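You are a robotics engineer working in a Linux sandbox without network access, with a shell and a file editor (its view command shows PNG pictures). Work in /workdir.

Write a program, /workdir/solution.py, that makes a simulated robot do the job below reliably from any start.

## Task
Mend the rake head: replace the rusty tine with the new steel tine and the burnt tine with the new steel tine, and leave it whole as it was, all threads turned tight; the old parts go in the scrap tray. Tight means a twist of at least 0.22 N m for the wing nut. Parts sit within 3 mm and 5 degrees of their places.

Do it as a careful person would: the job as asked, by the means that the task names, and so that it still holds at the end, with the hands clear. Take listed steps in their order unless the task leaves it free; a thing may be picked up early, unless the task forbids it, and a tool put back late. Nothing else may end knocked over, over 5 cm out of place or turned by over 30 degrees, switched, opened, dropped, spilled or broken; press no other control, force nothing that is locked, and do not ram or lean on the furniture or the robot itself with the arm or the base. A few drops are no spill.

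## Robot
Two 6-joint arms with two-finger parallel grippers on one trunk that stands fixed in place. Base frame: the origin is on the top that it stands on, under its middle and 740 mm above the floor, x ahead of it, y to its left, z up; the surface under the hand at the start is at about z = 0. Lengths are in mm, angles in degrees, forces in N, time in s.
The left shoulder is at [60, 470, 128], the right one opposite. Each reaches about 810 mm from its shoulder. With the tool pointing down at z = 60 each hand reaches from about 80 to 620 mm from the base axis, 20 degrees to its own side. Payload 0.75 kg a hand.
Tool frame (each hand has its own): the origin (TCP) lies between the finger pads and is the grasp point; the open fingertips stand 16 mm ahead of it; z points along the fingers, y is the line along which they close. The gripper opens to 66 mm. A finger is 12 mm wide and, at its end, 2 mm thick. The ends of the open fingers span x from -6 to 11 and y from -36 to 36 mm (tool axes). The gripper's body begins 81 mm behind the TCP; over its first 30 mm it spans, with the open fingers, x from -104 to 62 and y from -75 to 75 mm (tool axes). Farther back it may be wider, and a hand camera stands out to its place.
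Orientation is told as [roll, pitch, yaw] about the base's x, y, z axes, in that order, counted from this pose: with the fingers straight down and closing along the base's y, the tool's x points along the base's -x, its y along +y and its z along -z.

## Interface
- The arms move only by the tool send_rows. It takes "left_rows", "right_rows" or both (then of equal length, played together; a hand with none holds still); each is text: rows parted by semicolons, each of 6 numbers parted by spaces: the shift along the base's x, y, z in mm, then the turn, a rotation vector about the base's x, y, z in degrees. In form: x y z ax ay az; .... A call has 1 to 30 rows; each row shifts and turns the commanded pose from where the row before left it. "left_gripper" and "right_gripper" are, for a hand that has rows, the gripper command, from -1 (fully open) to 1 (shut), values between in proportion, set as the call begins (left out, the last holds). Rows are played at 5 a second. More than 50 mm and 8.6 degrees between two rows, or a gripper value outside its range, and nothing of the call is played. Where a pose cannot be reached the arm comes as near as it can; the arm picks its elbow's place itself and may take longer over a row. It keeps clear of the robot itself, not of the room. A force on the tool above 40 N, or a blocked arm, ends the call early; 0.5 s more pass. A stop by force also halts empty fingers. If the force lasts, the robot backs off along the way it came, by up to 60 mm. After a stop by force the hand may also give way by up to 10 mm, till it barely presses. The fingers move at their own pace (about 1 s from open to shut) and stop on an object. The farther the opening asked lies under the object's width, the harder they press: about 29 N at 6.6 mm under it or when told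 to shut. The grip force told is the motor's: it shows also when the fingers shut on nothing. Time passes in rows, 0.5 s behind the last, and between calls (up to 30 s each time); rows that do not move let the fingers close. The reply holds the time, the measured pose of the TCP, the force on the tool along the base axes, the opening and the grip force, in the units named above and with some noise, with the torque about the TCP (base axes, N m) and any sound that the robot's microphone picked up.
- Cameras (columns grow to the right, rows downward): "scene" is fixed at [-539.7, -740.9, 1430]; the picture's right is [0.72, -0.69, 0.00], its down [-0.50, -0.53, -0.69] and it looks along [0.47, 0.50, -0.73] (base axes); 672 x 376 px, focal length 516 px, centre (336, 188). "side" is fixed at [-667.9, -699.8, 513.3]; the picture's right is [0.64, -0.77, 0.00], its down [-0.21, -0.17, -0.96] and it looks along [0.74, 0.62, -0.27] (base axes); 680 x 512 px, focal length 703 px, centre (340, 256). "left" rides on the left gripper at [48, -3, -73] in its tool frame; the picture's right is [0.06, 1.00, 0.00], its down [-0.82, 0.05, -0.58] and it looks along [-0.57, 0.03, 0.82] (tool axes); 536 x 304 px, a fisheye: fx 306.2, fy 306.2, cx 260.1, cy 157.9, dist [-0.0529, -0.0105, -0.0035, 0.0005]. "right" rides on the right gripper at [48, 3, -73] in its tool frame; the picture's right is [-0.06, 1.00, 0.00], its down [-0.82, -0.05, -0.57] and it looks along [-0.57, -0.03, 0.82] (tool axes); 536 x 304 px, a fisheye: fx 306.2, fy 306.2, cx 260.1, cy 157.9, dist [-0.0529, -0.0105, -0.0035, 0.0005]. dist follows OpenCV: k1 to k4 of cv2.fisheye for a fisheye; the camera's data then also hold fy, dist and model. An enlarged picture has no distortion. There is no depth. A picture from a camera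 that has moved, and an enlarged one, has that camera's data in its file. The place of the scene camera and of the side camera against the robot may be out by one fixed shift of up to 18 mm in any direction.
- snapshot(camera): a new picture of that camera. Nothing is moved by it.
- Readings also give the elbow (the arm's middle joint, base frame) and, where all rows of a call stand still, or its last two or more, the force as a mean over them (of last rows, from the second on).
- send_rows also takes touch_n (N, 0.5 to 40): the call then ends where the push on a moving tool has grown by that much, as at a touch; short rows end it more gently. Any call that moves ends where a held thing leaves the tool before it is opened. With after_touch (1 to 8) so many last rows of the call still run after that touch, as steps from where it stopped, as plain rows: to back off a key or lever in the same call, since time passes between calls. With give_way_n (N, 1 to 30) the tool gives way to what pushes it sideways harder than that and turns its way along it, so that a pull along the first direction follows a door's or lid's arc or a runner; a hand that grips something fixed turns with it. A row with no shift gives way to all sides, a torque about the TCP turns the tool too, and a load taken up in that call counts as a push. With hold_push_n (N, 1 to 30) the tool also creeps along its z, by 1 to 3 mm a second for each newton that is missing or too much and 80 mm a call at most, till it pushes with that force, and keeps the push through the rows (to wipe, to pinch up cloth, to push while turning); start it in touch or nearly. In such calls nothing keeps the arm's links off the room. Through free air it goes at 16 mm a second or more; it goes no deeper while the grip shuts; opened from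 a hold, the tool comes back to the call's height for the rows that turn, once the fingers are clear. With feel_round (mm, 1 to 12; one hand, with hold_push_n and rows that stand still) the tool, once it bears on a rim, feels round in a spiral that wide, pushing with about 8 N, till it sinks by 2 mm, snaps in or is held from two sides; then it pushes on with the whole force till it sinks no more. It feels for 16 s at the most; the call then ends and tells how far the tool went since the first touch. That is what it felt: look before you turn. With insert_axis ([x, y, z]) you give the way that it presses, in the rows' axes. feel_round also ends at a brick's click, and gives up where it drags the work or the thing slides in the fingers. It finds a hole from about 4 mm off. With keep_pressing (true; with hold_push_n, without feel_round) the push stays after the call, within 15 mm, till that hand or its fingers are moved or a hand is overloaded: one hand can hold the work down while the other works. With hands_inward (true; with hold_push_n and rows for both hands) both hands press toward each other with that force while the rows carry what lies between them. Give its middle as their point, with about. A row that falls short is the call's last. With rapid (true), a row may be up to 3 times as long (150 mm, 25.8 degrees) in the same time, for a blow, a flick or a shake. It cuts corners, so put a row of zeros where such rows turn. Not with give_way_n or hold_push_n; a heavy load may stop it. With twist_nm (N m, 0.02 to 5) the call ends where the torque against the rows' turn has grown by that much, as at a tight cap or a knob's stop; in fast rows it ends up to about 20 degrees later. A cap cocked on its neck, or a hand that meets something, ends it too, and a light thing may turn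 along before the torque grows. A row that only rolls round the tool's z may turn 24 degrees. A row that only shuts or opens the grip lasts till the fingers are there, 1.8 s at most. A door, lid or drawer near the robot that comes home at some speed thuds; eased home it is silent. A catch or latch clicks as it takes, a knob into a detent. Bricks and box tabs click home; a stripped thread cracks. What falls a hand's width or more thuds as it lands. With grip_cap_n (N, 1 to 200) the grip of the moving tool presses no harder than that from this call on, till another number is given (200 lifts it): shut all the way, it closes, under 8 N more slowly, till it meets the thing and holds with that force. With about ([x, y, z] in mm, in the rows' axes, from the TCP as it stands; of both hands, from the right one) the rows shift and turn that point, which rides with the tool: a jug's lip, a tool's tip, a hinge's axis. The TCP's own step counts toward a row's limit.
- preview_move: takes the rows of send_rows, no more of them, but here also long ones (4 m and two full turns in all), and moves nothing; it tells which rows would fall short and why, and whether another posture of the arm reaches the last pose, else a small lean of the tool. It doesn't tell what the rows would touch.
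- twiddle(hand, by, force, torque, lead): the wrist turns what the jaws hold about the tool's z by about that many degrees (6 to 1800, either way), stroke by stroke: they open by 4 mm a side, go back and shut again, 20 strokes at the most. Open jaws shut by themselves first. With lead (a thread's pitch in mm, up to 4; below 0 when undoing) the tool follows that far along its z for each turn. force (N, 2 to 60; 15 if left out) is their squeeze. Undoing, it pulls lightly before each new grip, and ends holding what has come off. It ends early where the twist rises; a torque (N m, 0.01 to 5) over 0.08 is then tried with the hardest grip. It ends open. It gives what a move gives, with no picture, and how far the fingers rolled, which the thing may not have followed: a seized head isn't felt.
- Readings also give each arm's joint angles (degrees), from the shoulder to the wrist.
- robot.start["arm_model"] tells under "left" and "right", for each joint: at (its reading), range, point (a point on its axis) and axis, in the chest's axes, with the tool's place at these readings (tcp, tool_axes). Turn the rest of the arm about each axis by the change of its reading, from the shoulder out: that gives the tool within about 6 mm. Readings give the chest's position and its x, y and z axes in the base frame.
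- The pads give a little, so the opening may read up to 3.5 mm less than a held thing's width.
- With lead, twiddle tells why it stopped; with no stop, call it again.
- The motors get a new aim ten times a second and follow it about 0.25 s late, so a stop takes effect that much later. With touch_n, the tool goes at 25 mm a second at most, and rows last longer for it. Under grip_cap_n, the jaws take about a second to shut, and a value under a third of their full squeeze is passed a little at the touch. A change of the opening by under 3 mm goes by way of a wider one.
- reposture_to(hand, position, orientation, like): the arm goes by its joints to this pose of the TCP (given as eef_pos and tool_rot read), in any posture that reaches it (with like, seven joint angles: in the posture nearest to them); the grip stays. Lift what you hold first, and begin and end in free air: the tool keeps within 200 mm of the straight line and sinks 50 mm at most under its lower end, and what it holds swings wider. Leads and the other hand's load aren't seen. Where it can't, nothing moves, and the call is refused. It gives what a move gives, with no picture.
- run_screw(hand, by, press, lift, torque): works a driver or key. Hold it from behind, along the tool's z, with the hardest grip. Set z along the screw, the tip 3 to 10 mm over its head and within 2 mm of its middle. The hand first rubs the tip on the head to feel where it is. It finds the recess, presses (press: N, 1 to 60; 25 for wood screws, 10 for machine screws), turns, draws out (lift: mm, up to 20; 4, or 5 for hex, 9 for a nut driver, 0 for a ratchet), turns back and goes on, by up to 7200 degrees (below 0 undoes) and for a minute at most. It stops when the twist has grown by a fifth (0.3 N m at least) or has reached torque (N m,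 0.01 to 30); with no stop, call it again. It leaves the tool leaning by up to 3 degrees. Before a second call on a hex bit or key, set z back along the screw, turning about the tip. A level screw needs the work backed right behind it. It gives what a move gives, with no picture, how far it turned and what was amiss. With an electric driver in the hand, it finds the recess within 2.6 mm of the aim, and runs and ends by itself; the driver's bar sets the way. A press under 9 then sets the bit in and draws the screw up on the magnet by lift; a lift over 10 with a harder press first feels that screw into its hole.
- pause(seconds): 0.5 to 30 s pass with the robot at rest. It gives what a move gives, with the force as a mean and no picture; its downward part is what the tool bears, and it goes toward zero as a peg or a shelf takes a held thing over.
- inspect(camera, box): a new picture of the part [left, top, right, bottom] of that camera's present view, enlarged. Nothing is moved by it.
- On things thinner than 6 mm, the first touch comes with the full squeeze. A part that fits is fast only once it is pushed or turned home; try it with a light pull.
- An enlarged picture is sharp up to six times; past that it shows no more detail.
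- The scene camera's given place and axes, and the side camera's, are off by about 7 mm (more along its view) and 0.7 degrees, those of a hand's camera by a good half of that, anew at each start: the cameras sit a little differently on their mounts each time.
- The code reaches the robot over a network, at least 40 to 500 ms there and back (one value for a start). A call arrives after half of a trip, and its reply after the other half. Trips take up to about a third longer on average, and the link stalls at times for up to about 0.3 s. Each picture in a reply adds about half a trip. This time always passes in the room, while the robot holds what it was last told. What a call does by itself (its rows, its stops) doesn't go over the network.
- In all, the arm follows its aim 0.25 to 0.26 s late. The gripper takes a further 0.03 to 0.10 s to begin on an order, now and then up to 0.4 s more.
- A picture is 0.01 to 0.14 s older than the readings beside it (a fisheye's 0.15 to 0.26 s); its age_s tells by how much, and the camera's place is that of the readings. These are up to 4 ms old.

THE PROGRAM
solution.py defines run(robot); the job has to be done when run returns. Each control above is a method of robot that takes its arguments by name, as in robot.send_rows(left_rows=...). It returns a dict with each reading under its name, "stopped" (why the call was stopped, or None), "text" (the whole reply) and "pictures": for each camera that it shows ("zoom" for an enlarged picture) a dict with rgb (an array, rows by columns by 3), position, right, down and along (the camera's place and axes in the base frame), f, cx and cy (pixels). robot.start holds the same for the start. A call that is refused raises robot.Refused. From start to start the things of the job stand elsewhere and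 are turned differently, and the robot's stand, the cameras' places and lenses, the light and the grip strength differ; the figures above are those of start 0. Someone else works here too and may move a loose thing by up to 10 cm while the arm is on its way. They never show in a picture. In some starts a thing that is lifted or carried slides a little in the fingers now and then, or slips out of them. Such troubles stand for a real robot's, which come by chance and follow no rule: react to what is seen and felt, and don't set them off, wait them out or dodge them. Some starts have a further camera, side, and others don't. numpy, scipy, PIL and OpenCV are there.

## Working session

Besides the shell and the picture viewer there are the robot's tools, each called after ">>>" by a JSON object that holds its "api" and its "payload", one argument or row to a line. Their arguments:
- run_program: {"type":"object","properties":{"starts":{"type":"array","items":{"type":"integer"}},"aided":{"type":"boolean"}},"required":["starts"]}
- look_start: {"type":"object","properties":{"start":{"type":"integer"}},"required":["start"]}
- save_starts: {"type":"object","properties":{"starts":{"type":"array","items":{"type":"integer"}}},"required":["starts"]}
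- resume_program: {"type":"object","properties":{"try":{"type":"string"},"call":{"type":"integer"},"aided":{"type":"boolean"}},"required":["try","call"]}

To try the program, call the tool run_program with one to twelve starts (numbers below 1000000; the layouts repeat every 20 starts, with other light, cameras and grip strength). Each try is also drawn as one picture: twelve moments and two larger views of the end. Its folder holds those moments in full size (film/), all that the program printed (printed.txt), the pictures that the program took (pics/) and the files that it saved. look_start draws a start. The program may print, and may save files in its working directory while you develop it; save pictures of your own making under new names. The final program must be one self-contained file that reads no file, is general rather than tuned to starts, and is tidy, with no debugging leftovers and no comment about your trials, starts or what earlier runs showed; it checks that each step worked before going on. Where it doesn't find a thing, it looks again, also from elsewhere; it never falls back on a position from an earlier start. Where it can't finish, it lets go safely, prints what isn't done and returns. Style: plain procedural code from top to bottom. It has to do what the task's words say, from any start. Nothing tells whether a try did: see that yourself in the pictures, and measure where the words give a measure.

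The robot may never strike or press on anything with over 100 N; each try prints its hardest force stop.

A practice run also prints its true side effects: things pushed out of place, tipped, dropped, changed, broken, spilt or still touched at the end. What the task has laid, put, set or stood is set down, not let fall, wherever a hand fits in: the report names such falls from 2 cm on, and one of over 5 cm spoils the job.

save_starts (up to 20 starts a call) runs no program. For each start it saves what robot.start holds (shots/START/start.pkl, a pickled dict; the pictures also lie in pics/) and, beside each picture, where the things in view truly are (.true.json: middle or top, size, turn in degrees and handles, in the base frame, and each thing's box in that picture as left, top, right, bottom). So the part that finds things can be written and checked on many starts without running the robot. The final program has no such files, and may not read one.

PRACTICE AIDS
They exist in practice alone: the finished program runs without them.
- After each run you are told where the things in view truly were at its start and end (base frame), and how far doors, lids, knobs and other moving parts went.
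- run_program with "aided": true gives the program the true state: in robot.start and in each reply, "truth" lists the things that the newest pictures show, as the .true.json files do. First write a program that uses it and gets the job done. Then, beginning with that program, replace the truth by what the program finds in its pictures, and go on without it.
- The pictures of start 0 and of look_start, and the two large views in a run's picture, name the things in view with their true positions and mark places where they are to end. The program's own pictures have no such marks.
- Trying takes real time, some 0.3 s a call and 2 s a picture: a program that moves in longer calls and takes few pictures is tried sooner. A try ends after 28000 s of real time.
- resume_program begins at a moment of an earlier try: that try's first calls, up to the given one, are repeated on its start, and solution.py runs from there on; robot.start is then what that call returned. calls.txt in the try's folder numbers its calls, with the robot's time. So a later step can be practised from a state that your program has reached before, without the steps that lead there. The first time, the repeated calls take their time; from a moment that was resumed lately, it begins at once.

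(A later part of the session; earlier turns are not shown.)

>>> {"api": "run_program", "payload": {
  "starts": [306,299,293,298]
}}

```text
start 306: the program ran to its end; ended at 3219 s after 1121 calls; force stops 0; side effects: none; picture: runs/031_start306/film.png
truly, at the start (base frame, mm): steel tine middle [260.0, 230.0, 72.0], turned -90.0 degrees; steel tine middle [260.0, 190.0, 72.0], turned -90.0 degrees; steel tine middle [260.0, 150.0, 72.0], turned -90.0 degrees; steel tine middle [260.0, 110.0, 72.0], turned -90.0 degrees; steel tine middle [260.0, 70.0, 72.0], turned -90.0 degrees; steel tine middle [236.0, 422.0, 78.0], turned -90.0 degrees; steel tine middle [260.0, -10.0, 72.0], turned -90.0 degrees; steel tine middle [236.0, 368.0, 79.0], turned -90.0 degrees; steel tine middle [260.0, -90.0, 72.0], turned -90.0 degrees; keeper strip middle [260.0, 50.0, 127.0], turned -90.0 degrees; wing nut middle [260.0, 210.0, 144.0], turned -90.0 degrees; wing nut middle [260.0, 50.0, 144.0], turned -90.0 degrees; wing nut middle [260.0, -110.0, 144.0], turned -90.0 degrees; rusty tine middle [260.0, 30.0, 72.0], turned -90.0 degrees; burnt tine middle [260.0, -50.0, 72.0], turned -90.0 degrees; scrap tray top [260.0, -315.0, 4.0], turned -90.0 degrees
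truly, at the end (base frame, mm): steel tine middle [261.0, 231.0, 72.0], turned -90.0 degrees; steel tine middle [261.0, 191.0, 72.0], turned -90.0 degrees; steel tine middle [261.0, 151.0, 72.0], turned -90.0 degrees; steel tine middle [261.0, 111.0, 72.0], turned -90.0 degrees; steel tine middle [261.0, 71.0, 72.0], turned -90.0 degrees; steel tine middle [260.0, -49.0, 72.0], turned -90.0 degrees; steel tine middle [261.0, -9.0, 72.0], turned -89.0 degrees; steel tine middle [261.0, 30.0, 72.0], turned -90.0 degrees; steel tine middle [261.0, -89.0, 71.0], turned -90.0 degrees; keeper strip middle [261.0, 51.0, 127.0], turned -90.0 degrees; wing nut middle [74.0, 249.0, 11.0], turned -179.0 degrees; wing nut middle [-16.0, 206.0, 11.0], turned -176.0 degrees; wing nut middle [261.0, -109.0, 144.0], turned -161.0 degrees; rusty tine middle [286.0, -324.0, 9.0], turned -91.0 degrees; burnt tine middle [242.0, -320.0, 9.0], turned -91.0 degrees; scrap tray top [260.0, -315.0, 4.0], turned -90.0 degrees
trouble: a wing nut is not where it was
trouble: a part is nowhere to be seen
trouble: a part is nowhere to be seen
trouble: a part is nowhere to be seen
trouble: a part is nowhere to be seen
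trouble: a part is nowhere to be seen
trouble: a part is nowhere to be seen
trouble: a part is nowhere to be seen
trouble: a part is nowhere to be seen
trouble: a part is nowhere to be seen
Not done: tightening the wing nuts.

start 299: the program ran to its end; ended at 2348 s after 885 calls; force stops 0; side effects: none; picture: runs/031_start299/film.png
truly, at the start (base frame, mm): steel tine middle [260.0, 230.0, 72.0], turned -90.0 degrees; steel tine middle [260.0, 190.0, 72.0], turned -90.0 degrees; steel tine middle [260.0, 150.0, 72.0], turned -90.0 degrees; steel tine middle [260.0, 110.0, 72.0], turned -90.0 degrees; steel tine middle [260.0, 70.0, 72.0], turned -90.0 degrees; steel tine middle [236.0, 424.0, 79.0], turned -90.0 degrees; steel tine middle [260.0, -10.0, 72.0], turned -90.0 degrees; steel tine middle [236.0, 368.0, 79.0], turned -90.0 degrees; steel tine middle [260.0, -90.0, 72.0], turned -90.0 degrees; keeper strip middle [260.0, 50.0, 127.0], turned -90.0 degrees; wing nut middle [260.0, 210.0, 144.0], turned -90.0 degrees; wing nut middle [260.0, 50.0, 144.0], turned -90.0 degrees; wing nut middle [260.0, -110.0, 144.0], turned -90.0 degrees; rusty tine middle [260.0, 30.0, 72.0], turned -90.0 degrees; burnt tine middle [260.0, -50.0, 72.0], turned -90.0 degrees; scrap tray top [260.0, -315.0, 4.0], turned -90.0 degrees
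truly, at the end (base frame, mm): steel tine middle [260.0, 231.0, 72.0], turned -90.0 degrees; steel tine middle [260.0, 191.0, 72.0], turned -90.0 degrees; steel tine middle [260.0, 151.0, 72.0], turned -90.0 degrees; steel tine middle [260.0, 111.0, 72.0], turned -90.0 degrees; steel tine middle [260.0, 71.0, 72.0], turned -90.0 degrees; steel tine middle [259.0, -49.0, 72.0], turned -91.0 degrees; steel tine middle [260.0, -9.0, 72.0], turned -90.0 degrees; steel tine middle [259.0, 31.0, 72.0], turned -90.0 degrees; steel tine middle [260.0, -89.0, 72.0], turned -90.0 degrees; steel tine middle [260.0, -129.0, 72.0], turned -90.0 degrees; keeper strip middle [260.0, 51.0, 127.0], turned -90.0 degrees; wing nut middle [77.0, 247.0, 11.0], turned -178.0 degrees; wing nut middle [51.0, 170.0, 11.0], turned 180.0 degrees; wing nut middle [-10.0, -111.0, 11.0], turned -178.0 degrees; rusty tine middle [287.0, -319.0, 9.0], turned -90.0 degrees; burnt tine middle [244.0, -320.0, 9.0], turned -90.0 degrees
trouble: a wing nut is not where it was
trouble: a part is nowhere to be seen
trouble: a part is nowhere to be seen
trouble: a part is nowhere to be seen
trouble: a part is nowhere to be seen
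trouble: a part is nowhere to be seen
trouble: a part is nowhere to be seen
trouble: a part is nowhere to be seen
trouble: a part is nowhere to be seen
trouble: a part is nowhere to be seen
Not done: tightening the wing nuts.

start 293: the program ran to its end; ended at 1919 s after 901 calls; force stops 0; side effects: none; picture: runs/031_start293/film.png
truly, at the start (base frame, mm): steel tine middle [310.0, 280.0, 72.0], turned -90.0 degrees; steel tine middle [310.0, 240.0, 72.0], turned -90.0 degrees; steel tine middle [310.0, 200.0, 72.0], turned -90.0 degrees; steel tine middle [310.0, 160.0, 72.0], turned -90.0 degrees; steel tine middle [310.0, 120.0, 72.0], turned -90.0 degrees; steel tine middle [286.0, 474.0, 79.0], turned -90.0 degrees; steel tine middle [310.0, 40.0, 72.0], turned -90.0 degrees; steel tine middle [286.0, 418.0, 79.0], turned -90.0 degrees; steel tine middle [310.0, -40.0, 72.0], turned -90.0 degrees; keeper strip middle [310.0, 100.0, 127.0], turned -90.0 degrees; wing nut middle [310.0, 260.0, 144.0], turned -90.0 degrees; wing nut middle [310.0, 100.0, 144.0], turned -90.0 degrees; wing nut middle [310.0, -60.0, 144.0], turned -90.0 degrees; rusty tine middle [310.0, 80.0, 72.0], turned -90.0 degrees; burnt tine middle [310.0, 0.0, 72.0], turned -90.0 degrees; scrap tray top [310.0, -265.0, 4.0], turned -90.0 degrees
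truly, at the end (base frame, mm): steel tine middle [311.0, 281.0, 72.0], turned -90.0 degrees; steel tine middle [311.0, 241.0, 72.0], turned -89.0 degrees; steel tine middle [311.0, 201.0, 72.0], turned -90.0 degrees; steel tine middle [311.0, 161.0, 72.0], turned -90.0 degrees; steel tine middle [311.0, 120.0, 72.0], turned -90.0 degrees; steel tine middle [310.0, 0.0, 71.0], turned -91.0 degrees; steel tine middle [310.0, 40.0, 72.0], turned -90.0 degrees; steel tine middle [311.0, 81.0, 72.0], turned -90.0 degrees; steel tine middle [310.0, -39.0, 72.0], turned -90.0 degrees; steel tine middle [310.0, -79.0, 72.0], turned -90.0 degrees; keeper strip middle [311.0, 101.0, 127.0], turned -90.0 degrees; wing nut middle [311.0, 260.0, 144.0], turned -56.0 degrees; wing nut middle [310.0, 100.0, 144.0], turned -70.0 degrees; wing nut middle [309.0, -60.0, 144.0], turned -160.0 degrees; rusty tine middle [335.0, -274.0, 9.0], turned -80.0 degrees; burnt tine middle [294.0, -272.0, 9.0], turned -80.0 degrees
trouble: a tine does not come out
trouble: the keeper strip does not come up
The rake head is mended.

start 298: the program ran to its end; ended at 1851 s after 815 calls; force stops 0; side effects: none; picture: runs/031_start298/film.png
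truly, at the start (base frame, mm): steel tine middle [260.0, 280.0, 72.0], turned -90.0 degrees; steel tine middle [260.0, 240.0, 72.0], turned -90.0 degrees; steel tine middle [260.0, 200.0, 72.0], turned -90.0 degrees; steel tine middle [260.0, 160.0, 72.0], turned -90.0 degrees; steel tine middle [260.0, 120.0, 72.0], turned -90.0 degrees; steel tine middle [236.0, 474.0, 79.0], turned -90.0 degrees; steel tine middle [260.0, 40.0, 72.0], turned -90.0 degrees; steel tine middle [236.0, 418.0, 79.0], turned -90.0 degrees; steel tine middle [260.0, -40.0, 72.0], turned -90.0 degrees; steel tine middle [260.0, -80.0, 72.0], turned -90.0 degrees; keeper strip middle [260.0, 100.0, 127.0], turned -90.0 degrees; wing nut middle [260.0, 260.0, 144.0], turned -90.0 degrees; wing nut middle [260.0, 100.0, 144.0], turned -90.0 degrees; wing nut middle [260.0, -60.0, 144.0], turned -90.0 degrees; rusty tine middle [260.0, 80.0, 72.0], turned -90.0 degrees; burnt tine middle [260.0, 0.0, 72.0], turned -90.0 degrees
truly, at the end (base frame, mm): steel tine middle [261.0, 281.0, 72.0], turned -89.0 degrees; steel tine middle [261.0, 241.0, 72.0], turned -89.0 degrees; steel tine middle [261.0, 201.0, 72.0], turned -89.0 degrees; steel tine middle [261.0, 161.0, 72.0], turned -89.0 degrees; steel tine middle [261.0, 120.0, 72.0], turned -89.0 degrees; steel tine middle [261.0, 1.0, 71.0], turned -90.0 degrees; steel tine middle [261.0, 40.0, 72.0], turned -89.0 degrees; steel tine middle [261.0, 80.0, 72.0], turned -89.0 degrees; steel tine middle [260.0, -39.0, 72.0], turned -90.0 degrees; steel tine middle [260.0, -79.0, 72.0], turned -90.0 degrees; keeper strip middle [261.0, 101.0, 127.0], turned -90.0 degrees; wing nut middle [261.0, 261.0, 144.0], turned -58.0 degrees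; wing nut middle [260.0, 101.0, 144.0], turned -66.0 degrees; wing nut middle [260.0, -59.0, 144.0], turned -164.0 degrees; rusty tine middle [289.0, -273.0, 9.0], turned -90.0 degrees; burnt tine middle [242.0, -269.0, 9.0], turned -90.0 degrees
The rake head is mended.
```

```bash
cd /workdir; grep -n "^def table_grid" -A8 src/c_sight.py; grep -n "^def streaks" -A40 src/c_sight.py; grep -n "table_grid" src/*.py
```

```text
304:def table_grid(height, step):
305-    x, y = np.meshgrid(np.arange(0, 600, step), np.arange(-700, 700, step), indexing='ij')
306-    return np.stack([x, y, np.full(x.shape, float(height))], -1)
307-
308-
309-def distance_to(bodies, points):
310-    """How far each point is from the nearest of the bodies."""
311-    least = np.full(points.shape[:-1], np.inf)
312-    for into, boxes in bodies:
366:def streaks(view, form, tint):
367-    """Score and upright pose of each spot where something of a part's size and tint lies alone on a level surface.
368-
369-    Slanting views don't count, nor does what is beyond the stand; the tray's label would pass for steel.
370-    """
371-    evidence, heights, (wide, long, fringe) = standing_out(view, tint), surfaces(view), form['footprint']
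372-    yaws = np.arange(0, 180, 270 // long)
373-    stencils = [stencil(-wide - .5, wide + .5, -long, long, yaw, 2, fringe, fringe + 8) for yaw in yaws]
374-    for level in (4, NUT_SEAT):
375-        places = table_grid(level + 6, 2)[:int(pose_of('stand')[0, 3] + 150) // 2, 70:-70]
376-        pixels, there = project(view, places), np.abs(heights - level) < 15
377-        on_level, anywhere = sample(evidence * there, pixels), sample(evidence, pixels)
378-        scores = np.array([averaged(on_level, inner) - averaged(anywhere, 1.5 * ring + .6 * ends) for inner, ring, ends in stencils])
379-        best = scores.max(0) * (unit(view['pose'][:3, 3] - places)[..., 2] > .62)
380-        best *= tint is not STEEL or np.abs(apply(inverse(pose_of('tray')), places)[..., :2]).max(-1) > 115
381-        while best.max() > .3:
382-            peak = np.unravel_index(best.argmax(), best.shape)
383-            away = norm(np.argwhere(there)[:, ::-1] - pixels[peak])
384-            height = np.median(heights[there][away < away.min() + 8])
385-            yield best[peak], upright((*places[peak][:2], height), yaws[scores[:, peak[0], peak[1]].argmax()])
386-            best[norm(places - places[peak]) < 45] = 0
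387-
388-
389-def carrier_of(name):
390-    """The hand or the thing on the table that a thing rests on in the end."""
391-    return name if name in HANDS or THING[name]['on'] is None else carrier_of(THING[name]['on'])
392-
393-
394-def sighted(view, name, seen):
395-    """Tells the filter that a picture shows a thing at about this place and heading."""
396-    pose, effect = locate(name)
397-    slopes = jacobian(effect - locate(view['hand'] + ' camera')[1], pose[:3, 3])[[0, 1, 5]]
398-    learn(slopes, gap(pose, seen)[[0, 1, 5]], 1 / np.square([6, 6, 2]))
399-    view['pose'] = pose_of(view['hand'] + ' camera')
400-
401-
402-def find_fingers(view):
403-    """Finds where a camera really sits on its hand, from the dark tips of the fingers; returns whether they show."""
404-    before, name, slot = memory(), view['hand'] + ' fingers', THING[view['hand'] + ' mount']['slot'][:3]
405-    local, _, _, normal, change = visible_edges(view, name, {})
406-    grid = np.meshgrid(np.arange(-14, 14, .8), np.arange(-14, 14, .8), np.arange(-24, 24, 2))
src/c_sight.py:304:def table_grid(height, step):
src/c_sight.py:334:    places = table_grid(0, step)
src/c_sight.py:338:        evidence = sample(colour_map(view, colour), project(view, table_grid(height, step)))
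src/c_sight.py:375:        places = table_grid(level + 6, 2)[:int(pose_of('stand')[0, 3] + 150) // 2, 70:-70]
src/e_bearings.py:44:    places = table_grid(height, 20).reshape(-1, 3)
src/e_bearings.py:297:    places = table_grid(0, 15).reshape(-1, 3)
```

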